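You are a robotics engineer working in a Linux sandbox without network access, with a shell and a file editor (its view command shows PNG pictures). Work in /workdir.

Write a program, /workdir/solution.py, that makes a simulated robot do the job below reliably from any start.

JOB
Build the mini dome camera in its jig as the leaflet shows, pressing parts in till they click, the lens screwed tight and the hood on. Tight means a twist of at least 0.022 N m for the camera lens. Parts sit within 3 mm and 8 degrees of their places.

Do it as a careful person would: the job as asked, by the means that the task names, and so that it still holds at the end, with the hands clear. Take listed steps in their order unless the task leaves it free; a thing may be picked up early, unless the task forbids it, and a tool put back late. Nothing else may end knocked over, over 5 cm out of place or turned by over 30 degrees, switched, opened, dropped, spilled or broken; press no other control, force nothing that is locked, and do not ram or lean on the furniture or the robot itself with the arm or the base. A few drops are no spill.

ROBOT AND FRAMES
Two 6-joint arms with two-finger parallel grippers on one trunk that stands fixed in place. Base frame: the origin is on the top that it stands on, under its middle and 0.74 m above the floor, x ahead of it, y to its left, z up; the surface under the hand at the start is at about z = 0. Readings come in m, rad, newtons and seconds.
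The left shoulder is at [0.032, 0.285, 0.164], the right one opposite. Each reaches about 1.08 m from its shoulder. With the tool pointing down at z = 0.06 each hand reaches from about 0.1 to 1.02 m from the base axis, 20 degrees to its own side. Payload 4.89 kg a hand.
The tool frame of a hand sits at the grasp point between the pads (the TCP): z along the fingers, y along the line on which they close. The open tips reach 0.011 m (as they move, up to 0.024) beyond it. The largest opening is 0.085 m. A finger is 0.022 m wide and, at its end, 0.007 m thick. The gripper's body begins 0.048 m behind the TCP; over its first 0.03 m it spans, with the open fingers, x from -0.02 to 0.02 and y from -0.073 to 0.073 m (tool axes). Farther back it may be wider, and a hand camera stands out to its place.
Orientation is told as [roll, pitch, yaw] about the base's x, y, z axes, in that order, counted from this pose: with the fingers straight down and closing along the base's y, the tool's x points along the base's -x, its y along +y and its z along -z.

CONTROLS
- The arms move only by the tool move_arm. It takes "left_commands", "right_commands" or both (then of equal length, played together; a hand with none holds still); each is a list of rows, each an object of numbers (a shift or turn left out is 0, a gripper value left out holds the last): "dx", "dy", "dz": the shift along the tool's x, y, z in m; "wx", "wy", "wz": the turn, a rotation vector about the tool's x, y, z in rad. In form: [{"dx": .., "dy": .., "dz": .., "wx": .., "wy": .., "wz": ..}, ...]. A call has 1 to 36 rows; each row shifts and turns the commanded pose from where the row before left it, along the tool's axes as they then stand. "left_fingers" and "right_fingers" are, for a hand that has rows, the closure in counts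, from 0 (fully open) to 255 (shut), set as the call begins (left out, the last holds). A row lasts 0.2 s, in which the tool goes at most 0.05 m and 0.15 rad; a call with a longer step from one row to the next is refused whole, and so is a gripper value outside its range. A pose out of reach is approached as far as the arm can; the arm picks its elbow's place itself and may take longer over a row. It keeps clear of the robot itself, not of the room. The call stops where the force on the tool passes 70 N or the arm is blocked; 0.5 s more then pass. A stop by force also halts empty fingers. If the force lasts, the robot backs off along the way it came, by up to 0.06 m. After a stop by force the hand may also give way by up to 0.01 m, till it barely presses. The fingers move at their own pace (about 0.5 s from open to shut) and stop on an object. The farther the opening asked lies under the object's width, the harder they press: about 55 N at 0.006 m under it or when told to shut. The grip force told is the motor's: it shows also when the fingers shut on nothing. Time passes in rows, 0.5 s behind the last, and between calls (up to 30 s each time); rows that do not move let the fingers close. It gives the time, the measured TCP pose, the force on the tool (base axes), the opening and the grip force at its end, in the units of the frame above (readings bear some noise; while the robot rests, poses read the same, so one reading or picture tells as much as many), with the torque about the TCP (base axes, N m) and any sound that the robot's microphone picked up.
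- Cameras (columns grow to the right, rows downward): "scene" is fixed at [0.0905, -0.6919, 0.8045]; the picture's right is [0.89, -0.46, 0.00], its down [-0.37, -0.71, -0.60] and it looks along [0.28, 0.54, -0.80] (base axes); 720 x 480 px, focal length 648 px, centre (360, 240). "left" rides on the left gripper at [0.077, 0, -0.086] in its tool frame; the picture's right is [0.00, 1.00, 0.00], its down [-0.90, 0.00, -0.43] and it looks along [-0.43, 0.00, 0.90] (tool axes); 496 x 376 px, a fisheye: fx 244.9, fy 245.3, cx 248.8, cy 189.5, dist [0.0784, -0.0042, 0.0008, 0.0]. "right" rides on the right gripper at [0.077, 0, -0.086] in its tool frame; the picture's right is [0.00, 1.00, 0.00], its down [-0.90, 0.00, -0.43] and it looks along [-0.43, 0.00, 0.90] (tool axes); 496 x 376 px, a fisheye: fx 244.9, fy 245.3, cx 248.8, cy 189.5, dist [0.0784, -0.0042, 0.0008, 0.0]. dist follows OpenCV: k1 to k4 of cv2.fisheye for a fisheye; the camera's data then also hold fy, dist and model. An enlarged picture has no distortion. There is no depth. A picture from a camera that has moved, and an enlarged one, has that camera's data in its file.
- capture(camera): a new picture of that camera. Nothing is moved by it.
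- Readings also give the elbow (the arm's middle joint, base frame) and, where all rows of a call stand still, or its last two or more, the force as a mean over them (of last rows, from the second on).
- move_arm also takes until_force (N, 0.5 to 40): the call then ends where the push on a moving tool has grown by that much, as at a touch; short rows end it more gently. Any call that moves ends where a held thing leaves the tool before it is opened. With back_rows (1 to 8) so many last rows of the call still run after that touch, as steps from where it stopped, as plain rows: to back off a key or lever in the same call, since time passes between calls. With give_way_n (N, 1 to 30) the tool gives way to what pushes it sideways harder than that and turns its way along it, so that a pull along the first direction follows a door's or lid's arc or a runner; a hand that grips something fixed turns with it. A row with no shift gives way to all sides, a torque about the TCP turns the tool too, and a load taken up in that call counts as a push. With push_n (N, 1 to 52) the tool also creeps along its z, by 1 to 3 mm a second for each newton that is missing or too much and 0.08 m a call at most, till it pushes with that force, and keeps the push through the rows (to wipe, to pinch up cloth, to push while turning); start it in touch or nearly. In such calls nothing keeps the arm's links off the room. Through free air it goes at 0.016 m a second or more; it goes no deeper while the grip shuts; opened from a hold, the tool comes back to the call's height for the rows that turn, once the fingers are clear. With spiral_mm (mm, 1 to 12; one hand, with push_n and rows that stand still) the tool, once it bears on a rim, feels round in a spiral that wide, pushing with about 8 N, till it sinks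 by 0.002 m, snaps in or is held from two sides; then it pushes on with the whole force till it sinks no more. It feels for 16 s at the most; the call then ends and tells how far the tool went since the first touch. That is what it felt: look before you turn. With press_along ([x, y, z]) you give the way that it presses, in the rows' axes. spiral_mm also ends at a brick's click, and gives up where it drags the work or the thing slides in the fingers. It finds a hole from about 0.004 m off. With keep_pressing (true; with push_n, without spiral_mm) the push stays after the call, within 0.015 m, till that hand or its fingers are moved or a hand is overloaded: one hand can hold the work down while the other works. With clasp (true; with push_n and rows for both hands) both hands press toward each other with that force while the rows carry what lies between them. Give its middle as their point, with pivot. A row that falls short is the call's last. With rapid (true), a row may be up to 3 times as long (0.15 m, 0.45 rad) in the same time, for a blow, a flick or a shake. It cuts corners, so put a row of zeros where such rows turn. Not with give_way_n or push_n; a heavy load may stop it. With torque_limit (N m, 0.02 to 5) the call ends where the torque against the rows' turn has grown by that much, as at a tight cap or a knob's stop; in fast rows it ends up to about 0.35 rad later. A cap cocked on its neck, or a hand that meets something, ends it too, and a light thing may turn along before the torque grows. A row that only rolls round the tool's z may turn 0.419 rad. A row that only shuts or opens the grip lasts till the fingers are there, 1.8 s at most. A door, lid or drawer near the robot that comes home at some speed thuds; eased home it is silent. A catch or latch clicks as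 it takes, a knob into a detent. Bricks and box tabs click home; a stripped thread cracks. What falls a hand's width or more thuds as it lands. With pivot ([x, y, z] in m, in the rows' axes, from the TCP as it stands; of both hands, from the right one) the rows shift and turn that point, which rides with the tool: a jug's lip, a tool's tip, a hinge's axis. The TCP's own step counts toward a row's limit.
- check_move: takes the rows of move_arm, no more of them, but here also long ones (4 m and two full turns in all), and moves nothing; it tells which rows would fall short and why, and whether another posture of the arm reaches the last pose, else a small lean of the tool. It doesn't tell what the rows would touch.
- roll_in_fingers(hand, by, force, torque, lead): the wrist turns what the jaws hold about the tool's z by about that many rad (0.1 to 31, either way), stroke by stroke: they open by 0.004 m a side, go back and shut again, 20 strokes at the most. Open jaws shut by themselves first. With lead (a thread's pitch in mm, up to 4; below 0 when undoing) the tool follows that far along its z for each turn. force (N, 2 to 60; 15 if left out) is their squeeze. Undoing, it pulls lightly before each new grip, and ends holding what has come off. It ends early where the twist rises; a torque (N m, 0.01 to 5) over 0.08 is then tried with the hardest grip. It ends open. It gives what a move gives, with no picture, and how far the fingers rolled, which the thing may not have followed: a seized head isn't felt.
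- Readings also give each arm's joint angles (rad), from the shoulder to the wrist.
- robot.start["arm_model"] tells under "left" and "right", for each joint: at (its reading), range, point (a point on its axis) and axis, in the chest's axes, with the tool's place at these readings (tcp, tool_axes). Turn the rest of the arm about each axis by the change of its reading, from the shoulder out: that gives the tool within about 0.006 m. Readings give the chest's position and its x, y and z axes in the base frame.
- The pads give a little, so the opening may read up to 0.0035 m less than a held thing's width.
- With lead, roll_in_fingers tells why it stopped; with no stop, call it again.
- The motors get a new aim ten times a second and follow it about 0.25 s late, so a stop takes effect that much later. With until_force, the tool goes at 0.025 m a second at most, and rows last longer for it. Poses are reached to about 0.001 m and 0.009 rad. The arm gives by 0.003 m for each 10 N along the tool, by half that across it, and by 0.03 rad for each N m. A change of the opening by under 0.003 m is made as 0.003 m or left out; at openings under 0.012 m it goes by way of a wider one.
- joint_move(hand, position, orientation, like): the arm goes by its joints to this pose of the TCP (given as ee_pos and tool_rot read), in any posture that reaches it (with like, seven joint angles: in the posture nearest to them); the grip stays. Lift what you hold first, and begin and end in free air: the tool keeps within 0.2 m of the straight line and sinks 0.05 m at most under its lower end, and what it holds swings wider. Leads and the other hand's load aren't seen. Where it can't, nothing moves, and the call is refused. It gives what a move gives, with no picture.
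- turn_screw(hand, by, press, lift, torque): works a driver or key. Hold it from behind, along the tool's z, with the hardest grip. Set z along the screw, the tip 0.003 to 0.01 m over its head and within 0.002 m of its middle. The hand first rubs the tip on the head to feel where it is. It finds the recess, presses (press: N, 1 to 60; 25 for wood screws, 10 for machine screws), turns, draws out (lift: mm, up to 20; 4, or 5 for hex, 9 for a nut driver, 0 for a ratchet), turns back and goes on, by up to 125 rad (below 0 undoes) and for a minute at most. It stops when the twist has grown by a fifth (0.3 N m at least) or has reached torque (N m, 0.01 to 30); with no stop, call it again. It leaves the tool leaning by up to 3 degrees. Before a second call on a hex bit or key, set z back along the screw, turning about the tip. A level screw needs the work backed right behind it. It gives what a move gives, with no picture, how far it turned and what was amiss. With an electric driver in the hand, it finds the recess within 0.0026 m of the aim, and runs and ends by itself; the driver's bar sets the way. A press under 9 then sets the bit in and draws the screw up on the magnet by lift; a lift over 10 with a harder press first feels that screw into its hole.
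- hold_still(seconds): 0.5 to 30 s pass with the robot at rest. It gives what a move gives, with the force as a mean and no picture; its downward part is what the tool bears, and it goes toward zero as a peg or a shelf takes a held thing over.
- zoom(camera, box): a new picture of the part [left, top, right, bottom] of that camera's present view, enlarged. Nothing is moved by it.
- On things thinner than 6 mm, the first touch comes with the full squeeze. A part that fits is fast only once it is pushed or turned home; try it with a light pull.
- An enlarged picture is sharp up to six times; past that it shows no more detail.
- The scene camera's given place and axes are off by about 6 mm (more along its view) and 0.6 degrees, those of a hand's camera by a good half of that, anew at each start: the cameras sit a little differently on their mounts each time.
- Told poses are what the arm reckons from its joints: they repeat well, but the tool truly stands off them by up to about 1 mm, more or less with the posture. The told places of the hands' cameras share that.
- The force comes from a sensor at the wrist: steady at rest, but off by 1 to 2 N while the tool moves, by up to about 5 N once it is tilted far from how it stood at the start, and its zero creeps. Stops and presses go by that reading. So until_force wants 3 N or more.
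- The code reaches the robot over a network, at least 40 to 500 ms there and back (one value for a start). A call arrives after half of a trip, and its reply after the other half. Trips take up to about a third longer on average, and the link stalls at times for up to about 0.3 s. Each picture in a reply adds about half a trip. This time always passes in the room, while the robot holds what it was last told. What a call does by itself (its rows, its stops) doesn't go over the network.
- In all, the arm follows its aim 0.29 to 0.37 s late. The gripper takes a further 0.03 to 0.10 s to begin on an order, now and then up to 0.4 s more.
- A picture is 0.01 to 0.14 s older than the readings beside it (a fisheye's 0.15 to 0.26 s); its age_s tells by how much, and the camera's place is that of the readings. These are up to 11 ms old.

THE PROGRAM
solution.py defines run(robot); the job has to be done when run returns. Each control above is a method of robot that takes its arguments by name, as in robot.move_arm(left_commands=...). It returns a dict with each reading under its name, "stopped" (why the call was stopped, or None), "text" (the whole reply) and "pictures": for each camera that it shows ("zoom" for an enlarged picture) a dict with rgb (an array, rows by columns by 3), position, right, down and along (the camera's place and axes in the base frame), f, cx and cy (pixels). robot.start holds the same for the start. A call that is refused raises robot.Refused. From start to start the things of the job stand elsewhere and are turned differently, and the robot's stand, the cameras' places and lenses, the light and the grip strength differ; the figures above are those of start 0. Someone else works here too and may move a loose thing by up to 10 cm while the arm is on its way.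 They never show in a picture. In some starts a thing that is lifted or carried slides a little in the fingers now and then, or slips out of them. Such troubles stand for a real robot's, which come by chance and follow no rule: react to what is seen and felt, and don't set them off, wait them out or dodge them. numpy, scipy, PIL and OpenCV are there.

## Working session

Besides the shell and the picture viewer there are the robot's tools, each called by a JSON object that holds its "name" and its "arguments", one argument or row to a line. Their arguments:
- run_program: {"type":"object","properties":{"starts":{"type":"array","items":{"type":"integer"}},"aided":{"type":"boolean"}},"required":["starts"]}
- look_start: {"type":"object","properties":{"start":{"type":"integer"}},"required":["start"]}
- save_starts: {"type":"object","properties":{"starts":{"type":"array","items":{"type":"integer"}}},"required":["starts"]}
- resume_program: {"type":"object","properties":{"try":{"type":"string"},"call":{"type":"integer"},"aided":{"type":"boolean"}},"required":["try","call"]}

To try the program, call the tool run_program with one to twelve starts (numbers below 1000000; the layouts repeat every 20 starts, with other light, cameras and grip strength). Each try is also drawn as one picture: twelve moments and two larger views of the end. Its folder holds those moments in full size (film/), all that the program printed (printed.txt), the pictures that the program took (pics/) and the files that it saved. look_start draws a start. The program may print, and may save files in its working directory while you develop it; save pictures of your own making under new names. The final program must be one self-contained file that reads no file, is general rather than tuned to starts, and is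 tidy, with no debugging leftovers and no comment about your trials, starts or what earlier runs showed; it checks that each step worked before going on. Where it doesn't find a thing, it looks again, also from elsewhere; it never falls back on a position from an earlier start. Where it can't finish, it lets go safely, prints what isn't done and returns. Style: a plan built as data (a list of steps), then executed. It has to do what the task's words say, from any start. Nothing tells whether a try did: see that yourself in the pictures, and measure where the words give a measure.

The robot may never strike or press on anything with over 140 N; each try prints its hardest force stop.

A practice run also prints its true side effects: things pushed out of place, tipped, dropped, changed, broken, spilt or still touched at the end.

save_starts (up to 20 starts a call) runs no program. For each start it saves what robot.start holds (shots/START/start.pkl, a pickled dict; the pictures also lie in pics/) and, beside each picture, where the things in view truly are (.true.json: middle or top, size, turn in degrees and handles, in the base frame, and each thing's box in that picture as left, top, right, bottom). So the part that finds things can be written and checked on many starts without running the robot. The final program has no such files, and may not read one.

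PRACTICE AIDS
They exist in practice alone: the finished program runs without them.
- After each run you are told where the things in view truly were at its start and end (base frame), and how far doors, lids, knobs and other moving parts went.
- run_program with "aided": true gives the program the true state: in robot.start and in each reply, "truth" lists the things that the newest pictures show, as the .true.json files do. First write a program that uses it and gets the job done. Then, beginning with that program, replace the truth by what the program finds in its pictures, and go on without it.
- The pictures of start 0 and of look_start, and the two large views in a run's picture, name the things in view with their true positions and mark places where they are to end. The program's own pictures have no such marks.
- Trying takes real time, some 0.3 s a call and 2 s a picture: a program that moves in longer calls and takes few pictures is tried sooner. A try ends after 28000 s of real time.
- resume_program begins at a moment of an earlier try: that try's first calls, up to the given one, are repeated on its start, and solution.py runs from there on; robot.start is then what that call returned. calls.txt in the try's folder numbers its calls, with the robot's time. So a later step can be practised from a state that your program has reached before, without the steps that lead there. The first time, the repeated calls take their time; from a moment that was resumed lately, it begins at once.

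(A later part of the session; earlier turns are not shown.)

```bash
cd /workdir; cat dev/c_view.py dev/d_arms.py
```

```text
# ---------------------------------------------------------------- pictures and fitting shapes to them

# Colours as log(red / green), log(blue / green) and log(brightness), each against the kit board's: mean, then spread.
COLOURS = {
    "board": ((0.00, 0.00, 0.00), (0.04, 0.04, 0.35)),
    "pale": ((0.17, -0.18, 0.15), (0.05, 0.07, 0.40)),
    "dark": ((0.11, -0.08, -1.00), (0.07, 0.08, 0.42)),
    "blue": ((-0.10, 0.24, -0.50), (0.10, 0.11, 0.40)),
    "gold": ((0.34, -0.80, -0.45), (0.10, 0.28, 0.50)),
    "green": ((-0.40, -0.48, -0.70), (0.22, 0.16, 0.45)),
    "orange": ((0.74, -0.56, -0.35), (0.14, 0.18, 0.45)),
    "red": ((0.65, -0.12, -0.45), (0.24, 0.08, 0.45)),
}
LOOKS = {"white": "pale", "cream": "pale", "metal": "pale", "glass": "dark"}


def board_colour(pictures):
    """The kit board's colour as one camera shows it: the bluest large area in its pictures."""
    pixels = np.vstack([cv2.blur(rgb, (7, 7))[::4, ::4].reshape(-1, 3) for rgb in pictures]) + 6.0
    blueness = pixels[:, 2] / pixels[:, 1]
    return np.median(pixels[blueness > np.percentile(blueness, 96) * 0.975], axis=0)


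def sample(image, pixels):
    """The image's values at pixel positions, given as an array (rows, columns, 2)."""
    pixels = pixels.astype(np.float32) - 0.5
    return cv2.remap(image, pixels[..., 0], pixels[..., 1], cv2.INTER_LINEAR, borderMode=cv2.BORDER_REPLICATE)


def cut_out(maps, corner, size):
    """A window of the maps, with zeros where it lies outside them."""
    window = np.zeros((len(maps), *size[::-1]), np.float32)
    low, high = np.clip([corner, corner + size], 0, maps.shape[:0:-1])
    if (high > low).all():
        (left, top), (right, bottom) = low - corner, high - corner
        window[:, top:bottom, left:right] = maps[:, low[1]:high[1], low[0]:high[0]]
    return window


def camera_pose(picture):
    axes = np.transpose([picture["right"], picture["down"], picture["along"]])
    return pose(picture["position"], Rotation.from_matrix(axes).as_matrix())


class View:
    """An enlarged picture of a hand camera, with the bodies that stood in its way."""

    def __init__(self, picture, mount, bodies=(), board_colour=None):
        self.told = camera_pose(picture)
        self.camera = self.told @ mount
        self.focal, self.centre = picture["f"], np.array([picture["cx"], picture["cy"]])
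        self.rgb = np.ascontiguousarray(picture["rgb"])
        self.size = np.array(self.rgb.shape[1::-1])
        self.bodies, self.board_colour, self.reduced = list(bodies), board_colour, {}
        self.tone = cv2.GaussianBlur(np.sqrt(self.rgb.astype(np.float32) + 4), (0, 0), 1.0)
        self.grain = float(np.median(np.linalg.norm(np.diff(self.tone, axis=0), axis=2))) + 0.004

    @property
    def eye(self):
        return self.camera[:3, 3]

    def project(self, points, camera=None):
        local = apply(inverse(self.camera if camera is None else camera), points)
        return self.centre + self.focal * local[..., :2] / local[..., 2:]

    def on_level(self, pixels, z):
        """Where the rays through these pixels meet the level z."""
        flat = (np.asarray(pixels, float) - self.centre) / self.focal
        rays = np.concatenate([flat, np.ones_like(flat[..., :1])], -1) @ self.camera[:3, :3].T
        return self.eye + rays * (z - self.eye[2]) / rays[..., 2:]

    def covers(self, pixels, margin=3):
        return ((pixels > margin) & (pixels < self.size - margin)).all(-1)

    def sees(self, point, margin=0):
        return self.pixel_size(point) > 0 and bool(self.covers(self.project(point), margin))

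    def pixel_size(self, point):
        return float((point - self.eye) @ self.camera[:3, 2]) / self.focal

    @cached_property
    def colour_maps(self):
        """For each colour, how likely each pixel is to have it."""
        logs = np.log((cv2.GaussianBlur(self.rgb.astype(np.float32), (0, 0), 1.0) + 6) / np.float32(self.board_colour))
        hue = np.stack([logs[..., 0] - logs[..., 1], logs[..., 2] - logs[..., 1], logs.mean(2)])
        odds = np.array([(1 + (((hue - mean[:, None, None]) / spread[:, None, None]) ** 2).sum(0) / 8) ** -5.5 / spread.prod()
                         for mean, spread in np.float32(list(COLOURS.values()))])
        return odds / odds.sum(0)

    def clues(self, shrink):
        """Shrunk maps of edges in eight directions and of the colours: above zero for, below zero against."""
        if shrink not in self.reduced:
            def shrunk(image):
                return cv2.resize(image, None, fx=1 / shrink, fy=1 / shrink, interpolation=cv2.INTER_AREA)

            across, down = (cv2.Sobel(shrunk(self.tone), -1, *order) / 8 for order in ((1, 0), (0, 1)))
            cosine, sine = (across ** 2 - down ** 2).sum(2), 2 * (across * down).sum(2)
            power, near = np.hypot(cosine, sine) + 1e-9, np.ones((3, 3))
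            ridges = power / (power + (4 * self.grain) ** 2 * shrink) * power / cv2.dilate(power, near)
            facing = [np.maximum(0, cosine * np.cos(a) + sine * np.sin(a)) / power for a in np.arange(8) * np.pi / 4]
            edges = [cv2.GaussianBlur(cv2.dilate(np.float32(ridges * each ** 2), near), (0, 0), 1.0) for each in facing]
            self.reduced[shrink] = np.array([*edges, *map(shrunk, self.colour_maps)]) - np.float32(0.3)
        return self.reduced[shrink]

    def patches(self, colour, z, size):
        """The middle, on the level z, and the length of each patch that has a colour, in shade or under glare too."""
        maps = dict(zip(COLOURS, self.colour_maps))
        masks = [cv2.morphologyEx(maps[colour], cv2.MORPH_CLOSE, np.ones((5, 5))) > 0.5]
        masks += [maps["board"] < 0.5] * (colour in ("dark", "pale"))
        if colour == "dark":
            span = int(1.2 * size / self.pixel_size(self.on_level(self.centre, z)))
            masks.append(cv2.morphologyEx(np.log(self.tone.mean(2)), cv2.MORPH_BLACKHAT, np.ones((span, span))) > 0.17)
        for mask in masks:
            mask = cv2.morphologyEx(np.uint8(mask), cv2.MORPH_OPEN, np.ones((3, 3)))
            for border in cv2.findContours(mask, cv2.RETR_LIST, cv2.CHAIN_APPROX_SIMPLE)[0]:
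                middle, radius = cv2.minEnclosingCircle(border)
                if -cv2.contourArea(border, True) > (0.1 if colour == "orange" else 0.7) * radius ** 2:
                    point = self.on_level(middle, z)
                    yield point, 2 * radius * self.pixel_size(point)

    def spill(self, shape, place, colour):
        """How much of a colour shows just outside a shape, where there should be none."""
        rim = cv2.convexHull(np.float32(self.project(apply(place, shape.corners))))[:, 0]
        rim = np.vstack([rim, (rim + np.roll(rim, 1, 0)) / 2])
        middle = (rim.min(0) + rim.max(0)) / 2
        return float(sample(self.colour_maps[list(COLOURS).index(colour)], (middle + 1.3 * (rim - middle))[None]).mean())

    def faces_of(self, shape, place, count, others=()):
        """Pixels of visible surface points, their colours, and weights that add up to the share that nothing hides."""
        points, faces = shape.scatter(count)
        points, keep = apply(place, points), shape.faces_toward(place, self.eye)[faces]
        keep[keep] = in_sight(points[keep], self.eye, [(shape, place)])
        colours = np.array([list(COLOURS).index(LOOKS.get(paint, paint)) for paint in shape.paints[faces[keep]]], int)
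        weights = np.bincount(colours)[colours] ** -0.5
        free = in_sight(points[keep], self.eye, [*self.bodies, *others])
        return self.project(points[keep][free]), colours[free], weights[free] / (weights.sum() + 1e-9)

    def evidence(self, shape, place, offsets, others=()):
        """How far the picture speaks for the shape lying at each of the offsets from a place."""
        middle = apply(place, shape.middle) if shape.radius < 0.1 else self.on_level(self.centre, place[2, 3])
        size = min(shape.radius, 55 * MM)
        shrink = max(1.0, round(size / self.pixel_size(middle) / 15) / 2)
        _, pixels, normals = self.edges_of(shape, place, 50 * shape.radius / size, others, margin=-200)
        dots, colours, weights = self.faces_of(shape, place, 200, others)
        layers = np.r_[np.round(np.arctan2(normals[:, 1], normals[:, 0]) * 8 / np.pi).astype(int) % 8, 8 + colours]
        weights = np.r_[np.full(len(pixels), 0.6 * weights.sum() / (len(pixels) + 5)), 0.4 * weights].astype(np.float32)
        spots = (np.clip(np.vstack([pixels, dots]), -200, self.size + 200) // shrink).astype(int)
        shifts = np.round((self.project(middle + offsets) - self.project(middle)) / shrink).astype(int)
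        if not len(spots):
            return np.zeros(len(offsets))
        corner, window = spots.min(0) + shifts.min(0), np.ptp(shifts, axis=0) + 1
        maps = cut_out(self.clues(shrink), corner, np.ptp(spots, axis=0) + window)
        spots, shifts = spots - spots.min(0), shifts - shifts.min(0)
        total = np.tensordot(weights, sliding_window_view(maps, window[::-1], (1, 2))[layers, spots[:, 1], spots[:, 0]], 1)
        return total[shifts[:, 1], shifts[:, 0]]

    def edges_of(self, shape, place, count, others=(), margin=3):
        """Visible outline points of a shape (its own frame), their pixels and their normals there."""
        points, directions = outline(shape, place, self.eye, 2 * np.pi * shape.radius / count)
        world = apply(place, points)
        pixels = self.project(world)
        keep = self.covers(pixels, margin)
        keep[keep] = in_sight(world[keep], self.eye, [*self.bodies, *others, (shape, place)])
        along = unit(self.project(apply(place, points + 1e-4 * directions)) - pixels)
        return points[keep], pixels[keep], along[keep][:, ::-1] * [1, -1]

    def nearest_edges(self, pixels, normals, reach):
        """For each outline point: how far along its normal the picture has an edge, and how clear it is."""
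        steps = np.arange(-np.ceil(reach) - 2, np.ceil(reach) + 2.1, 0.5)
        line = pixels[:, None] + steps[:, None] * normals[:, None]
        aside = (normals[:, ::-1] * [1.5, -1.5])[:, None]
        tones = (sample(self.tone, line - aside) + sample(self.tone, line) + sample(self.tone, line + aside)) / 3
        slope = np.linalg.norm(tones[:, 2:] - tones[:, :-2], axis=2)
        before, here, after = slope[:, :-2], slope[:, 1:-1], slope[:, 2:]
        offsets = steps[2:-2]
        clearness = here ** 2 / (here ** 2 + (4 * self.grain) ** 2)
        merit = ((here >= before) & (here > after)) * clearness * here ** 0.4 * np.exp(-(offsets / reach) ** 2)
        best = np.arange(len(pixels)), merit.argmax(1)
        bend = np.minimum(before[best] - 2 * here[best] + after[best], -1e-9)
        found = offsets[best[1]] + np.clip(0.25 * (before[best] - after[best]) / bend, -0.5, 0.5)
        return found, clearness[best] * (merit[best] > 0)


def adjust(shape, views, arrange, spreads, reaches, others=(), start=None, count=110):
    """Finds the values for which arrange(values) -> (pose, cameras) lays the shape on the pictures' edges.

    spreads tells how far each value is expected to lie from zero. Also gives the share of the outline that is met.
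    """
    values, spreads, support = np.zeros(len(spreads)) if start is None else start, np.asarray(spreads, float), 0.0
    for reach in reaches:
        place, cameras = arrange(values)
        pairs = []
        for number, (view, camera) in enumerate(zip(views, cameras)):
            view.camera = camera
            points, pixels, normals = view.edges_of(shape, place, count, others)
            if len(points):
                found, clearness = view.nearest_edges(pixels, normals, reach)
                pairs.append((number, points, normals, (pixels * normals).sum(1) + found, clearness))
        if not pairs:
            return values, 0.0

        def misses(trial):
            place, cameras = arrange(trial)
            return np.concatenate([(views[n].project(apply(place, points), cameras[n]) * normals).sum(1) - aim
                                   for n, points, normals, aim, _ in pairs])

        clearness = np.concatenate([pair[-1] for pair in pairs])
        miss = misses(values)
        slopes = np.stack([(misses(values + 1e-5 * row) - miss) / 1e-5 for row in np.eye(len(values))], 1)
        step = np.zeros(len(values))
        for _ in range(4):
            weights = 0.1 * clearness / (1 + ((miss + slopes @ step) / (0.3 * reach)) ** 2)
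            step = -np.linalg.solve(slopes.T @ (weights[:, None] * slopes) + np.diag(spreads ** -2),
                                    slopes.T @ (weights * miss) + values / spreads ** 2)
        values = values + step
        support = float(np.mean(clearness * np.exp(-((miss + slopes @ step) / 1.5) ** 2)))
    for view, camera in zip(views, arrange(values)[1]):
        view.camera = camera
    return values, support


def refine(shape, place, views, spreads, slack, others=()):
    """The pose that fits the pictures best, from one that is off by the slack at most, and its merit from 0 to 1."""
    centred, cameras = place @ pose(shape.middle), [view.camera for view in views]

    def arrange(values):
        return nudged(centred, values) @ pose(-shape.middle), cameras

    reach = np.clip(slack / min(view.pixel_size(centred[:3, 3]) for view in views), 3, 25)
    values, support = adjust(shape, views, arrange, spreads, np.geomspace(reach, 2, 6), others)
    place, agreement, count = arrange(values)[0], 0.0, 1e-6
    for view in views:
        dots, colours, weights = view.faces_of(shape, place, 300, others)
        inside = view.covers(dots)
        columns, rows = dots[inside].astype(int).T
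        agreement += weights[inside] @ view.colour_maps[colours[inside], rows, columns]
        count += weights[inside].sum()
    return place, (0.65 * support + 0.35 * agreement / count) * min(1.0, count / 0.6)


def best(fits):
    return max(fits, key=lambda fit: fit[1], default=(None, 0.0))


def lattice(span, step, heights=(0.0,)):
    side = np.arange(-span, span + step / 2, step)
    return np.stack(np.meshgrid(side, side, heights), -1).reshape(-1, 3)


def match(shape, guesses, offsets, views, spreads, others=(), tries=3):
    """The best pose, and its merit, among guesses that may each be shifted by one of the offsets."""
    ranked = []
    for place in guesses:
        near = [view for view in views if view.sees(apply(place, shape.middle))]
        if near:
            total = sum(view.evidence(shape, place, offsets, others) for view in near) / len(near)
            total -= np.abs(offsets[:, 2])
            ranked.append((total.max(), shifted(place, offsets[total.argmax()]), near))
    ranked.sort(key=lambda entry: -entry[0])
    slack = 0.13 * min(shape.radius, 55 * MM)
    return best(refine(shape, place, near, spreads, slack, others) for _, place, near in ranked[:tries])


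# ---------------------------------------------------------------- the arms

STILL = {"dz": 0.0}
WRIST = -0.24 * Z     # in the tool's frame
ELBOW_ROOM = 0.26     # how far a wrist has to keep from the axis of either shoulder
WIDE_OPEN = 85 * MM


def tool_down(position, yaw=0.0):
    return pose(position, turn(yaw * Z) @ np.diag([-1.0, 1.0, -1.0]))


def tip_length(opening):
    """How far the fingertips reach beyond the tool's origin at an opening."""
    return MM * np.interp(opening / MM, [0, 8, 18, 35, 52, 68, 85], [24, 24.4, 24.2, 23.3, 20.6, 16.8, 11.1])


def hand_boxes(opening):
    """The gripper as boxes (low corner, high corner) in the tool's frame."""
    side, tip = opening / 2 / MM, tip_length(opening) / MM
    finger = [((-11, side, tip - 6), (11, side + 7, tip)), ((-11, side, tip - 42), (11, side + 13, tip - 6)),
              ((-14, side + 2, tip - 62), (14, side + 31, tip - 40))]
    mirrored = [((low[0], -high[1], low[2]), (high[0], -low[1], high[2])) for low, high in finger]
    knuckles = 63 + 0.28 * side
    body = [((-20, -knuckles, -95), (20, knuckles, -46)), ((-38, -42, -260), (38, 42, -85)),
            ((-55, -30, -122), (-30, 30, -83)), ((38, -20, -135), (100, 20, -80))]
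    return MM * np.array(finger + mirrored + body)


@cache
def hand_points(opening):
    """Points on the gripper's boxes, closest together on the fingertips."""
    clouds = []
    for number, (low, high) in enumerate(hand_boxes(opening)):
        spacing = 2.5 * MM if number in (0, 3) else 8 * MM if number < 6 else 25 * MM
        lines = [np.linspace(start, end, int((end - start) / spacing) + 2) for start, end in zip(low, high)]
        grid = np.stack(np.meshgrid(*lines), -1).reshape(-1, 3)
        clouds.append(grid[(np.isclose(grid, low) | np.isclose(grid, high)).sum(1) > 1])
    return np.vstack(clouds)


class Arm:
    """One arm: its kinematics, its readings and its straight moves."""

    def __init__(self, robot, readings, side):
        self.robot, self.readings, self.side = robot, readings, side
        model, real = readings["arm_model"][side], [0, 1, 3, 4, 5, 6]
        chest = pose(readings["chest position"], np.transpose(readings["chest axes"]))
        self.zero, self.limits = np.array(model["at"])[real], np.array(model["range"])[real]
        self.points = apply(chest, model["point"])[real]
        self.axes = unit(np.array(model["axis"])[real]) @ chest[:3, :3].T
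        self.rest = chest @ pose(model["tcp"], Rotation.from_matrix(np.transpose(model["tool_axes"])).as_matrix())
        self.lens = readings["pictures"][side]
        self.camera_on_tool = inverse(self.tool) @ camera_pose(self.lens)
        self.shoulders = self.points[0] * np.array([[1, 1, 0], [1, -1, 0]])
        self.mount, self.board_colour = np.eye(4), None
        self.part, self.hold = None, None   # what the hand holds, and its pose in the tool's frame

    def reading(self, name):
        return np.array(self.readings[f"{self.side}_{name}"])

    @property
    def tool(self):
        lean = Rotation.from_euler("xyz", self.reading("tool_rot")).as_matrix()
        return pose(self.reading("ee_pos"), lean @ tool_down((0, 0, 0))[:3, :3])

    @property
    def opening(self):
        return float(self.reading("grip_width"))

    @property
    def fingers(self):
        boxes = hand_boxes(self.opening)[:6] / MM
        return Shape(*(block(*(high - low)[:2], low[2], high[2], "dark", (low + high)[:2] / 2) for low, high in boxes)), self.tool

    def forward(self, joints):
        """The tool's pose, and each joint's axis and a point on it."""
        chain, axes, points = np.eye(4), [], []
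        for axis, point, rotation in zip(self.axes, self.points, turn((joints - self.zero)[:, None] * self.axes)):
            axes.append(chain[:3, :3] @ axis)
            points.append(apply(chain, point))
            chain = chain @ pose(point - rotation @ point, rotation)
        return chain @ self.rest, np.array(axes), np.array(points)

    def outward(self, tool):
        """The shift that brings the wrist far enough from the shoulders."""
        spans = apply(tool, WRIST) * [1, 1, 0] - self.shoulders
        return (unit(spans) * np.maximum(0, ELBOW_ROOM - np.linalg.norm(spans, axis=1))[:, None]).sum(0)

    def solve(self, goal, margin=0.12):
        """The joint angles that put the tool at the goal, or None where they would be near a limit."""
        joints = self.zero.copy()
        for weight in [0] * 3 + [1] * 14:
            tool, axes, points = self.forward(joints)
            swing = Rotation.from_matrix(shortest_turn(tool[:3, 2], goal[:3, 2])).as_rotvec()
            miss = np.r_[goal[:3, 3] - tool[:3, 3], weight * swing]
            if weight and np.linalg.norm(miss) < 1e-3:
                roll = turn_between(tool, goal) @ axes[5]
                joints[5] = (joints[5] + roll + np.pi) % (2 * np.pi) - np.pi
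                return joints if (np.abs(joints - self.limits.mean(1)) < np.ptp(self.limits, axis=1) / 2 - margin).all() else None
            slopes = np.vstack([np.cross(axes, tool[:3, 3] - points).T, axes.T])
            step = np.linalg.solve(slopes.T @ slopes + 1e-5 * np.eye(6), slopes.T @ miss)
            joints += step / max(1.0, np.abs(step).max() / 0.6)
        return None

    def way(self, goals, stride=0.035):
        """Poses that lead straight from goal to goal, rolling the way round that the wrist allows."""
        way, wrist = [self.tool], self.reading("joint angles")[-1]
        sense = np.sign(self.axes[5] @ self.rest[:3, 2])
        for goal in goals:
            here = way[-1]
            swing = Rotation.from_matrix(shortest_turn(here[:3, 2], goal[:3, 2])).as_rotvec()
            roll = turn_between(pose(rotation=turn(swing) @ here[:3, :3]), goal) @ goal[:3, 2]
            joints = self.solve(goal, margin=0)
            if joints is not None:
                roll += 2 * np.pi * round((sense * (joints[5] - wrist) - roll) / (2 * np.pi))
                wrist = joints[5]
            count = int(np.ceil(max(distance(here, goal) / stride, np.hypot(np.linalg.norm(swing), roll) / 0.14)))
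            way += [nudged(here, share * np.r_[goal[:3, 3] - here[:3, 3], swing]) @ spin(share * roll)
                    for share in np.linspace(0, 1, count + 1)[1:]]
        return way

    def call(self, control, **arguments):
        reply = getattr(self.robot, control)(**arguments)
        self.readings.update(reply)
        return reply

    def play(self, rows, opening=None, **options):
        if opening is not None:
            options[f"{self.side}_fingers"] = int(np.clip(round(255 * (1 - opening / WIDE_OPEN)), 0, 255))
        for first in range(0, len(rows), 36):
            reply = self.call("move_arm", **{f"{self.side}_commands": rows[first:first + 36]}, **options)
            if reply["stopped"]:
                break
        return reply

    def follow(self, way, **options):
        """Goes along the poses; tells whether the tool got to the last."""
        steps = [inverse(before) @ after for before, after in zip(way, way[1:])]
        rows = [dict(zip(("dx", "dy", "dz", "wx", "wy", "wz"), np.r_[step[:3, 3], turn_between(np.eye(4), step)].tolist()))
                for step in steps]
        reply = self.play(rows + [STILL] * 2, **options)
        return (not reply["stopped"] and distance(self.tool, way[-1]) < 8 * MM
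                and np.linalg.norm(turn_between(self.tool, way[-1])) < 0.05)

    def move(self, *goals, stride=0.035, **options):
        return self.follow(self.way(goals, stride), **options)

    def settle(self, goal, within=0.45 * MM):
        """Works off what the joints lag behind."""
        for _ in range(4):
            if distance(self.tool, goal) > within or np.linalg.norm(turn_between(self.tool, goal)) > 0.008:
                self.move(goal)

    def set_opening(self, opening):
        return self.play([STILL], opening)

    def look(self, point, radius):
        """An enlarged picture of what lies within the radius of a point."""
        ray = apply(inverse(self.tool @ self.camera_on_tool @ self.mount), point)
        off_axis = angle_between(ray, Z)
        bent = off_axis * (1 + sum(k * off_axis ** (2 * n + 2) for n, k in enumerate(self.lens["dist"])))
        middle = np.array([self.lens["cx"], self.lens["cy"]]) + self.lens["f"] * bent * unit(ray[:2])
        size = np.array(self.lens["rgb"].shape[1::-1])
        half = int(np.clip(self.lens["f"] * radius / np.linalg.norm(ray), 42, size[1] / 2 - 1))
        middle = np.clip(middle, half, size - half).astype(int)
        picture = self.robot.zoom(camera=self.side, box=np.r_[middle - half, middle + half].tolist())["pictures"]["zoom"]
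        return View(picture, self.mount, [self.fingers], self.board_colour)
```

```bash
cd /workdir; cat dev/e_bench.py dev/f_grips.py
```

```text
# ---------------------------------------------------------------- finding things

RESTING = (3 * MM, 3 * MM, 3 * MM, 0.12, 0.12, 0.2)   # how far a fit may stray from its guess
LEVEL = (3 * MM, 3 * MM, 0.3 * MM, 0.002, 0.002, 0.1)
FOUND, SURE = 0.5, 0.68                               # merits


def resting_turns(part, attitudes):
    """The different looks of a part in these attitudes, as rotation matrices."""
    for down in attitudes:
        axial = abs(down[2]) > 0.99
        span = 2 * np.pi if not axial else 2 * np.pi / part.symmetry if part.symmetry else 0.1
        for yaw in np.arange(0, span - 0.01, np.pi / 12):
            yield turn(yaw * Z) @ shortest_turn(down, -Z)


def leaning_turns(rotation):
    return [turn(lean * way) @ rotation for lean in (0.22, 0.44) for way in circle(1, 0, count=8)]


class Bench:
    """What is known to lie where."""

    def __init__(self):
        self.places = {}
        self.fitted = [BASE]
        self.board = self.leaflet = None
        self.stands = np.empty((0, 3))

    def ground(self, points):
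        """The height of the table or the kit board under the points."""
        if self.board is None:
            return np.full(np.shape(points)[:-1], BOARD_TOP)
        local = apply(inverse(self.board), points) - KIT_BOARD.middle
        return BOARD_TOP * (np.abs(local[..., :2]) < KIT_BOARD.corners.max(0)[:2] - KIT_BOARD.middle[:2] + MM).all(-1)

    def behind_leaflet(self, points, beside=5 * MM):
        """How deep the points lie in the space that the leaning leaflet takes."""
        local = apply(inverse(self.leaflet), points)
        depth = local @ np.array([np.sin(np.pi / 3), 0, -np.cos(np.pi / 3)]) + 2 * MM
        width, top = LEAFLET.corners.max(0)[1:]
        return np.minimum(np.minimum(depth, top - local[..., 2]), width + beside - np.abs(local[..., 1]))

    def bodies(self, without=()):
        return [(part.shape, place) for part, place in self.places.items() if part not in without]

    def resting(self, part, rotation, point):
        """The pose of a part that rests, turned so, with its middle over a point."""
        beneath = self.stands[np.linalg.norm(self.stands[:, :2] - point[:2], axis=1) < 0.55 * part.shape.radius]
        level = max([self.ground(point), *beneath[:, 2]])
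        middle = rotation @ part.shape.middle
        return pose([*(point - middle)[:2], level - (part.shape.corners @ rotation[2]).min()], rotation)

    def level_off(self, part, place):
        """The exact resting pose where the part is close to one, else its pose as it is."""
        turns = np.array([(place @ turned)[:3, :3] for turned in part.spins(360)])
        downs = np.einsum("tij,aj->tai", turns, part.attitudes)
        number, attitude = np.unravel_index(downs[..., 2].argmin(), downs.shape[:2])
        down, middle = downs[number, attitude], apply(place, part.shape.middle)
        rested = self.resting(part, shortest_turn(down, -Z) @ turns[number], middle)
        near = angle_between(down, -Z) < 0.1 and np.linalg.norm(apply(rested, part.shape.middle) - middle) < 2.2 * MM
        return rested if near else place @ pose(rotation=place[:3, :3].T @ turns[number])

    def lying_on(self, part):
        """The loose parts that reach over a part, so that it can't be lifted."""
        below = apply(self.places[part], part.cloud)
        plan = cKDTree(below[:, :2])
        for other, place in self.places.items():
            if other is not part and other not in self.fitted:
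                above = apply(place, other.cloud)
                apart, nearest = plan.query(above[:, :2], distance_upper_bound=1.5 * MM)
                over = np.isfinite(apart)
                if over.sum() > 10 and np.mean(above[over, 2] - below[nearest[over], 2]) > 0:
                    yield other

    def taken(self, point, part):
        """Whether the leaflet, a bare stand or another known part explains what shows at a point."""
        if self.leaflet is not None and self.behind_leaflet(point, 0) > 0:
            return True
        return any(other is not part and other.shape.radius > 0.6 * part.shape.radius
                   and np.linalg.norm((apply(place, other.cloud) - point)[:, :2], axis=1).min() < 0.2 * part.shape.radius
                   and (part, other) not in ((RING, CIRCUIT_BOARD), (CIRCUIT_BOARD, RING))
                   for other, place in self.places.items())

    def clues_to(self, part, views):
        """Points where patches of the part's colour and size show."""
        points, size = [], 2 * part.shape.radius
        least = 0.55 if part.paint == "dark" else 0.3
        for view in views:
            for colour in ("pale", "dark") if part is HOOD else [part.paint]:
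                for point, length in view.patches(colour, BOARD_TOP + part.shape.middle[2], size):
                    if least * size < length < 1.35 * size and not self.taken(point, part):
                        points.append((abs(np.log(length / (0.9 * size))), point))
        chosen = []
        for _, point in sorted(points, key=lambda entry: entry[0]):
            if all(np.linalg.norm(point - other) > 0.25 * size for other in chosen):
                chosen.append(point)
        return chosen

    def fit(self, part, views, point, thorough):
        """The part's best pose near a point, and its merit."""
        radius, others = part.shape.radius, self.bodies(without=[part])
        offsets = lattice(0.6 * radius + 3 * MM, radius / 20, np.arange(-8 * MM, 13 * MM, max(2 * MM, radius / 12)))

        def best_of(rotations):
            guesses = [self.resting(part, rotation, point) for rotation in rotations]
            place, merit = match(part.shape, guesses, offsets, views, RESTING, others)
            if place is None:
                return None, 0.0
            spill = min((view.spill(part.shape, place, part.paint) for view in views if view.sees(point)), default=0)
            return place, merit - 0.25 * spill * (part.paint == "dark") + 0.04 * min(0.0, place[2, 2])

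        usual = part.attitudes[:4] if thorough or part.paint != "dark" else part.attitudes[:1]
        fits = [best_of(resting_turns(part, [down])) for down in usual]
        if thorough and best(fits)[1] < SURE:
            fits += [best_of(resting_turns(part, part.attitudes[4:]))]
        if (thorough or part is RING) and 0 < best(fits)[1] < SURE:
            fits += [best_of(leaning_turns(best(fits)[0][:3, :3]))]
        return best(fits)

    def spot(self, parts, views, thorough):
        """Notes where each of some parts shows best; of look-alikes at one spot, the best fit gets it."""
        fits = [(*self.fit(part, views, point, thorough), part) for part in parts for point in self.clues_to(part, views)]
        for place, merit, part in sorted(fits, key=lambda fit: -fit[1]):
            if merit > FOUND and part not in self.places and not self.taken(apply(place, part.shape.middle), part):
                self.places[part] = place

    def find_base(self, views):
        """The base's pose and its merit; the gland tells how it is turned."""
        rough = best(match(BASE.shape, [self.resting(BASE, np.eye(3), point)], lattice(40 * MM, 2 * MM), views, LEVEL)
                     for point in self.clues_to(BASE, views))
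        if rough[0] is None:
            return rough
        turned = [rough[0] @ spin(yaw) for yaw in np.arange(-0.56, 0.57, 0.07)]
        return best([rough, match(BASE.shape, turned, lattice(2 * MM, 2 * MM), views, LEVEL)])

    def find_fixtures(self, views):
        base = self.places[BASE]
        values, _ = adjust(KIT_BOARD, views, lambda values: (nudged(base, values), [view.camera for view in views]),
                           LEVEL, (16, 10, 6, 3), count=500)
        self.board = nudged(base, values)
        self.stands = apply(self.board, STANDS.cloud())
        guess = self.board @ pose([240 * MM, 0, -BOARD_TOP])
        offsets = lattice(0.12, 2 * MM) @ self.board[:3, :3].T
        offsets = offsets[np.abs(offsets @ self.board[:3, 0]) < 19 * MM]
        views = [view for view in views if view.on_level(view.centre, 0)[0] > self.board[0, 3] + 0.1]
        total = sum(view.evidence(LEAFLET, guess, offsets) for view in views)
        self.leaflet = refine(LEAFLET, shifted(guess, offsets[total.argmax()]), views, LEVEL, 4 * MM)[0]


def fit_mount(views, base):
    """How a camera really sits on its hand, from its pictures of the base; also the base's pose and the fit's support."""
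    spreads = np.array([5 * MM, 5 * MM, 0.05 * MM, 1e-5, 1e-5, 0.05, 3.5 * MM, 3.5 * MM, 6 * MM, 0.005, 0.005, 0.005])
    base = pose([*base[:2, 3], BOARD_TOP], turn(turn_between(np.eye(4), base) * Z))
    middle, spots = apply(base, BASE.shape.middle), []
    for view in views:
        sight = unit(view.eye - middle) * np.linalg.norm(view.eye - middle) / 0.2
        guesses = [shifted(base, nearer * MM * sight) for nearer in range(-12, 13, 3)]
        place, _ = match(BASE.shape, guesses, lattice(22 * MM, 0.5 * MM), [view], (4 * MM,) * 3 + LEVEL[3:], tries=4)
        spots.append(apply(inverse(view.camera) @ place, BASE.shape.middle))

    def arrange(values):
        return nudged(base, values[:6]), [view.told @ nudged(np.eye(4), values[6:]) for view in views]

    def misses(values):
        place, cameras = arrange(values)
        expected = np.array([apply(inverse(camera) @ place, BASE.shape.middle) for camera in cameras])
        ranges = np.linalg.norm(expected, axis=1) - np.linalg.norm(spots, axis=1)
        return np.r_[np.ravel(unit(expected) - unit(np.array(spots))) / 0.002, ranges / (1.5 * MM), values / spreads]

    rough = least_squares(misses, np.zeros(12), x_scale=spreads, loss="soft_l1").x
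    values, support = adjust(BASE.shape, views, arrange, spreads, (5, 4, 3, 3, 2, 2), start=rough, count=150)
    base, cameras = arrange(values)
    yaw, _ = adjust(BASE_MARKS, views, lambda yaw: (base @ spin(yaw[0]), cameras), [0.1], (16, 12, 8, 5, 3, 2),
                    [(BASE.shape, base)], count=400)
    return nudged(np.eye(4), values[6:]), base @ spin(yaw[0]), support


# ---------------------------------------------------------------- choosing grips

ROOM = 5 * MM         # clearance beyond this brings nothing
MOST_TILT = 0.8       # of the tool, from straight down


@dataclass(frozen=True, eq=False)
class Grip:
    """The tool's pose in a part's frame, the width between the pads, and how second-rate the hold is."""
    tool: np.ndarray
    width: float
    cost: float

    @property
    def openings(self):
        """Holding, and let go."""
        return self.width, min(WIDE_OPEN, max(self.width + 8 * MM, 14 * MM))


@dataclass(frozen=True, eq=False)
class Stance:
    """An arm with a grip on a part that has a pose."""
    arm: Arm
    grip: Grip
    place: np.ndarray

    @property
    def tool(self):
        return self.place @ self.grip.tool


def gaps(points, boxes):
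    """How far each point is from each box; below zero inside."""
    beyond = np.abs(points[:, None] - boxes.mean(1)) - np.ptp(boxes, axis=1) / 2
    return np.linalg.norm(np.maximum(beyond, 0), axis=2) + np.minimum(beyond.max(2), 0)


def hand_gap(tool, opening, points):
    """The least distance between a gripper and some points, as far as it matters."""
    local, least = apply(inverse(tool), points), ROOM
    for box in hand_boxes(opening):
        near = ((local > box[0] - ROOM) & (local < box[1] + ROOM)).all(1)
        least = gaps(local[near], box[None]).min(initial=least)
    return least


def squeeze_cost(gap):
    return np.inf if gap < 0.7 * MM else 1.5 * (1 - min(gap, ROOM) / ROOM) ** 2


def tilt_cost(tool):
    tilt = np.arccos(np.clip(-tool[2, 2], -1, 1))
    return np.inf if tilt > MOST_TILT else 4 * tilt ** 2


def cheapest(options, finish):
    """Of (cost, option) pairs, the one that costs least with what finish(option) -> (cost, result) adds."""
    winner = np.inf, None
    for cost, option in sorted(options, key=lambda entry: entry[0]):
        if cost + 0.05 >= winner[0]:
            break
        extra, result = finish(option)
        if cost + extra < winner[0]:
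            winner = cost + extra, result
    return winner


@cache
def grips_on(part):
    """Every grip that touches the part with the pads alone."""
    grips = []
    for rank, pinch in enumerate(part.pinches):
        width = pinch.width * MM
        cloud = part.cloud[::1 + len(part.cloud) // 3000]
        for degrees in (*range(0, 360, 15), 7, -7, 83, -83, 97, -97):
            along = turn(np.radians(degrees) * pinch.closing) @ -Z
            for closing, aside, shallow in product((pinch.closing, -pinch.closing), (0, -8, 8), (0, 1.2)):
                axes = np.transpose([np.cross(closing, along), closing, along])
                offset = [aside * MM, 0, (pinch.depth - shallow) * MM - tip_length(width)]
                tool = pose(np.array(pinch.middle) * MM + axes @ offset, axes)
                if hand_gap(tool, width + 1.5 * MM, cloud) > 0:
                    grips.append(Grip(tool, width, 0.5 * rank + 0.05 * abs(aside) + 0.7 * shallow))
    return grips


class Planner:
    """Works out which arm takes a part, and how, so that the hands clear everything else."""

    def __init__(self, bench, arms):
        self.bench, self.arms = bench, arms

    def obstacles(self, part, around):
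        """Points on the stands and on all parts but one, near a place."""
        points = np.vstack([self.bench.stands, *(apply(place, other.cloud) for other, place in self.bench.places.items()
                                                 if other is not part)])
        spans = points - around[:3, 3]
        return points[np.linalg.norm(spans[:, :2], axis=1) < 0.11 + 1.5 * np.maximum(0, spans[:, 2])]

    def crowding(self, tool, openings, obstacles):
        """The cost of how near the hand comes to things; infinite where it would touch one."""
        gap = ROOM
        for opening in openings:
            points = apply(tool, hand_points(opening))
            if (points[:, 2] - self.bench.ground(points)).min() < 0.5 * MM:
                return np.inf
            gap = min(gap, -self.bench.behind_leaflet(points).max() - 4 * MM, hand_gap(tool, opening, obstacles))
        return squeeze_cost(gap)

    def strain(self, arm, tool):
        """The cost of a pose for an arm; infinite out of its reach."""
        joints = None if arm.outward(tool).any() else arm.solve(tool)
        if joints is None:
            return np.inf
        across = max(0.0, -np.sign(arm.points[0, 1]) * tool[1, 3])
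        return 0.03 * joints[5] ** 2 + 6 * across ** 2

    def stance(self, arm, grip, part, place, obstacles):
        """The cost and the best of the stances that the part's symmetry allows with a grip."""
        def finish(option):
            cost = self.strain(arm, option.tool)
            return cost + (self.crowding(option.tool, grip.openings, obstacles) if cost < np.inf else 0), option

        options = [Stance(arm, grip, place @ turned) for turned in part.spins()]
        return cheapest([(tilt_cost(option.tool) + 0.03 * (1 + option.tool[0, 0]), option) for option in options], finish)

    def least_tilt(self, grip, part, place):
        return min(tilt_cost(place @ turned @ grip.tool) for turned in part.spins())

    def stances(self, arm, part, place, count):
        """Some of the best (cost, stance) pairs for an arm at a part."""
        obstacles, found = self.obstacles(part, place), []
        bounds = sorted(((grip.cost + self.least_tilt(grip, part, place), grip) for grip in grips_on(part)),
                        key=lambda entry: entry[0])
        for bound, grip in bounds:
            if bound == np.inf or len(found) == count:
                break
            cost, stance = self.stance(arm, grip, part, place, obstacles)
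            if stance:
                found.append((grip.cost + cost, stance))
        return sorted(found, key=lambda entry: entry[0])

    def direct(self, part, start, end, arms):
        """The stances in which one arm takes a part at the start and sets it at the end, or None."""
        around = self.obstacles(part, start), self.obstacles(part, end)

        def finish(option):
            arm, grip, tilts = option
            cost, take = self.stance(arm, grip, part, start, around[0])
            more, put = self.stance(arm, grip, part, end, around[1]) if take else (np.inf, None)
            return cost + more - tilts, [take, put]

        tilts = [(grip, self.least_tilt(grip, part, start) + self.least_tilt(grip, part, end)) for grip in grips_on(part)]
        return cheapest([(grip.cost + tilt, (arm, grip, tilt)) for grip, tilt in tilts for arm in arms], finish)[1]

    def meeting(self, part, giver, taker):
        """The cost, and the stances in which one arm passes a part to the other; each is given as (arm, grip)."""
        (giving_arm, give), (taking_arm, take) = giver, taker
        obstacles = self.obstacles(part, pose([0.38, 0, 0]))

        def finish(turned):
            other = turned @ take.tool
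            gap = min(min(hand_gap(give.tool, mine, apply(other, hand_points(theirs))),
                          hand_gap(other, theirs, apply(give.tool, hand_points(mine))))
                      for mine, theirs in zip(give.openings, take.openings[::-1]))
            if squeeze_cost(gap) == np.inf:
                return np.inf, None
            down = unit(give.tool[:3, 2] + other[:3, 2])
            across = np.sign(giving_arm.points[0, 1]) * unit(other[:3, 2] - give.tool[:3, 2])
            upright = np.array([np.cross(across, -down), across, -down])

            def locate(place):
                pair = [Stance(giving_arm, give, place), Stance(taking_arm, take, place @ turned)]
                return sum(self.strain(each.arm, each.tool) + self.crowding(each.tool, each.grip.openings, obstacles)
                           for each in pair), pair

            places = [(0.4 * abs(yaw) + 3 * z, pose([0.38, 0, z], turn(yaw * Z) @ upright))
                      for yaw in (0, -0.5, 0.5) for z in (0.14, 0.22)]
            cost, pair = cheapest(places, locate)
            return cost + squeeze_cost(gap), pair

        options = []
        for turned in part.spins(8):
            other = turned @ take.tool
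            spread = angle_between(give.tool[:3, 2], other[:3, 2])
            if 1.2 < spread < 2.6:
                options.append((0.5 * abs(give.tool[:3, 1] @ other[:3, 1]) + (spread - np.pi / 2) ** 2, turned))
        return cheapest(options, finish)

    def handed_over(self, part, start, end):
        """The stances in which one arm takes a part and gives it, and the other receives it and sets it, or None."""
        def finish(option):
            take, put = option
            cost, pair = self.meeting(part, (take.arm, take.grip), (put.arm, put.grip))
            return cost, pair and [take, *pair, put]

        options = []
        for giver, taker in (self.arms, self.arms[::-1]):
            puts = self.stances(taker, part, end, 12)
            options += [(cost + more, (take, put)) for cost, take in self.stances(giver, part, start, 30) for more, put in puts]
        return cheapest(options, finish)[1]

    def route(self, part, end):
        start = self.bench.places[part]
        return self.direct(part, start, end, self.arms) or self.handed_over(part, start, end)
```

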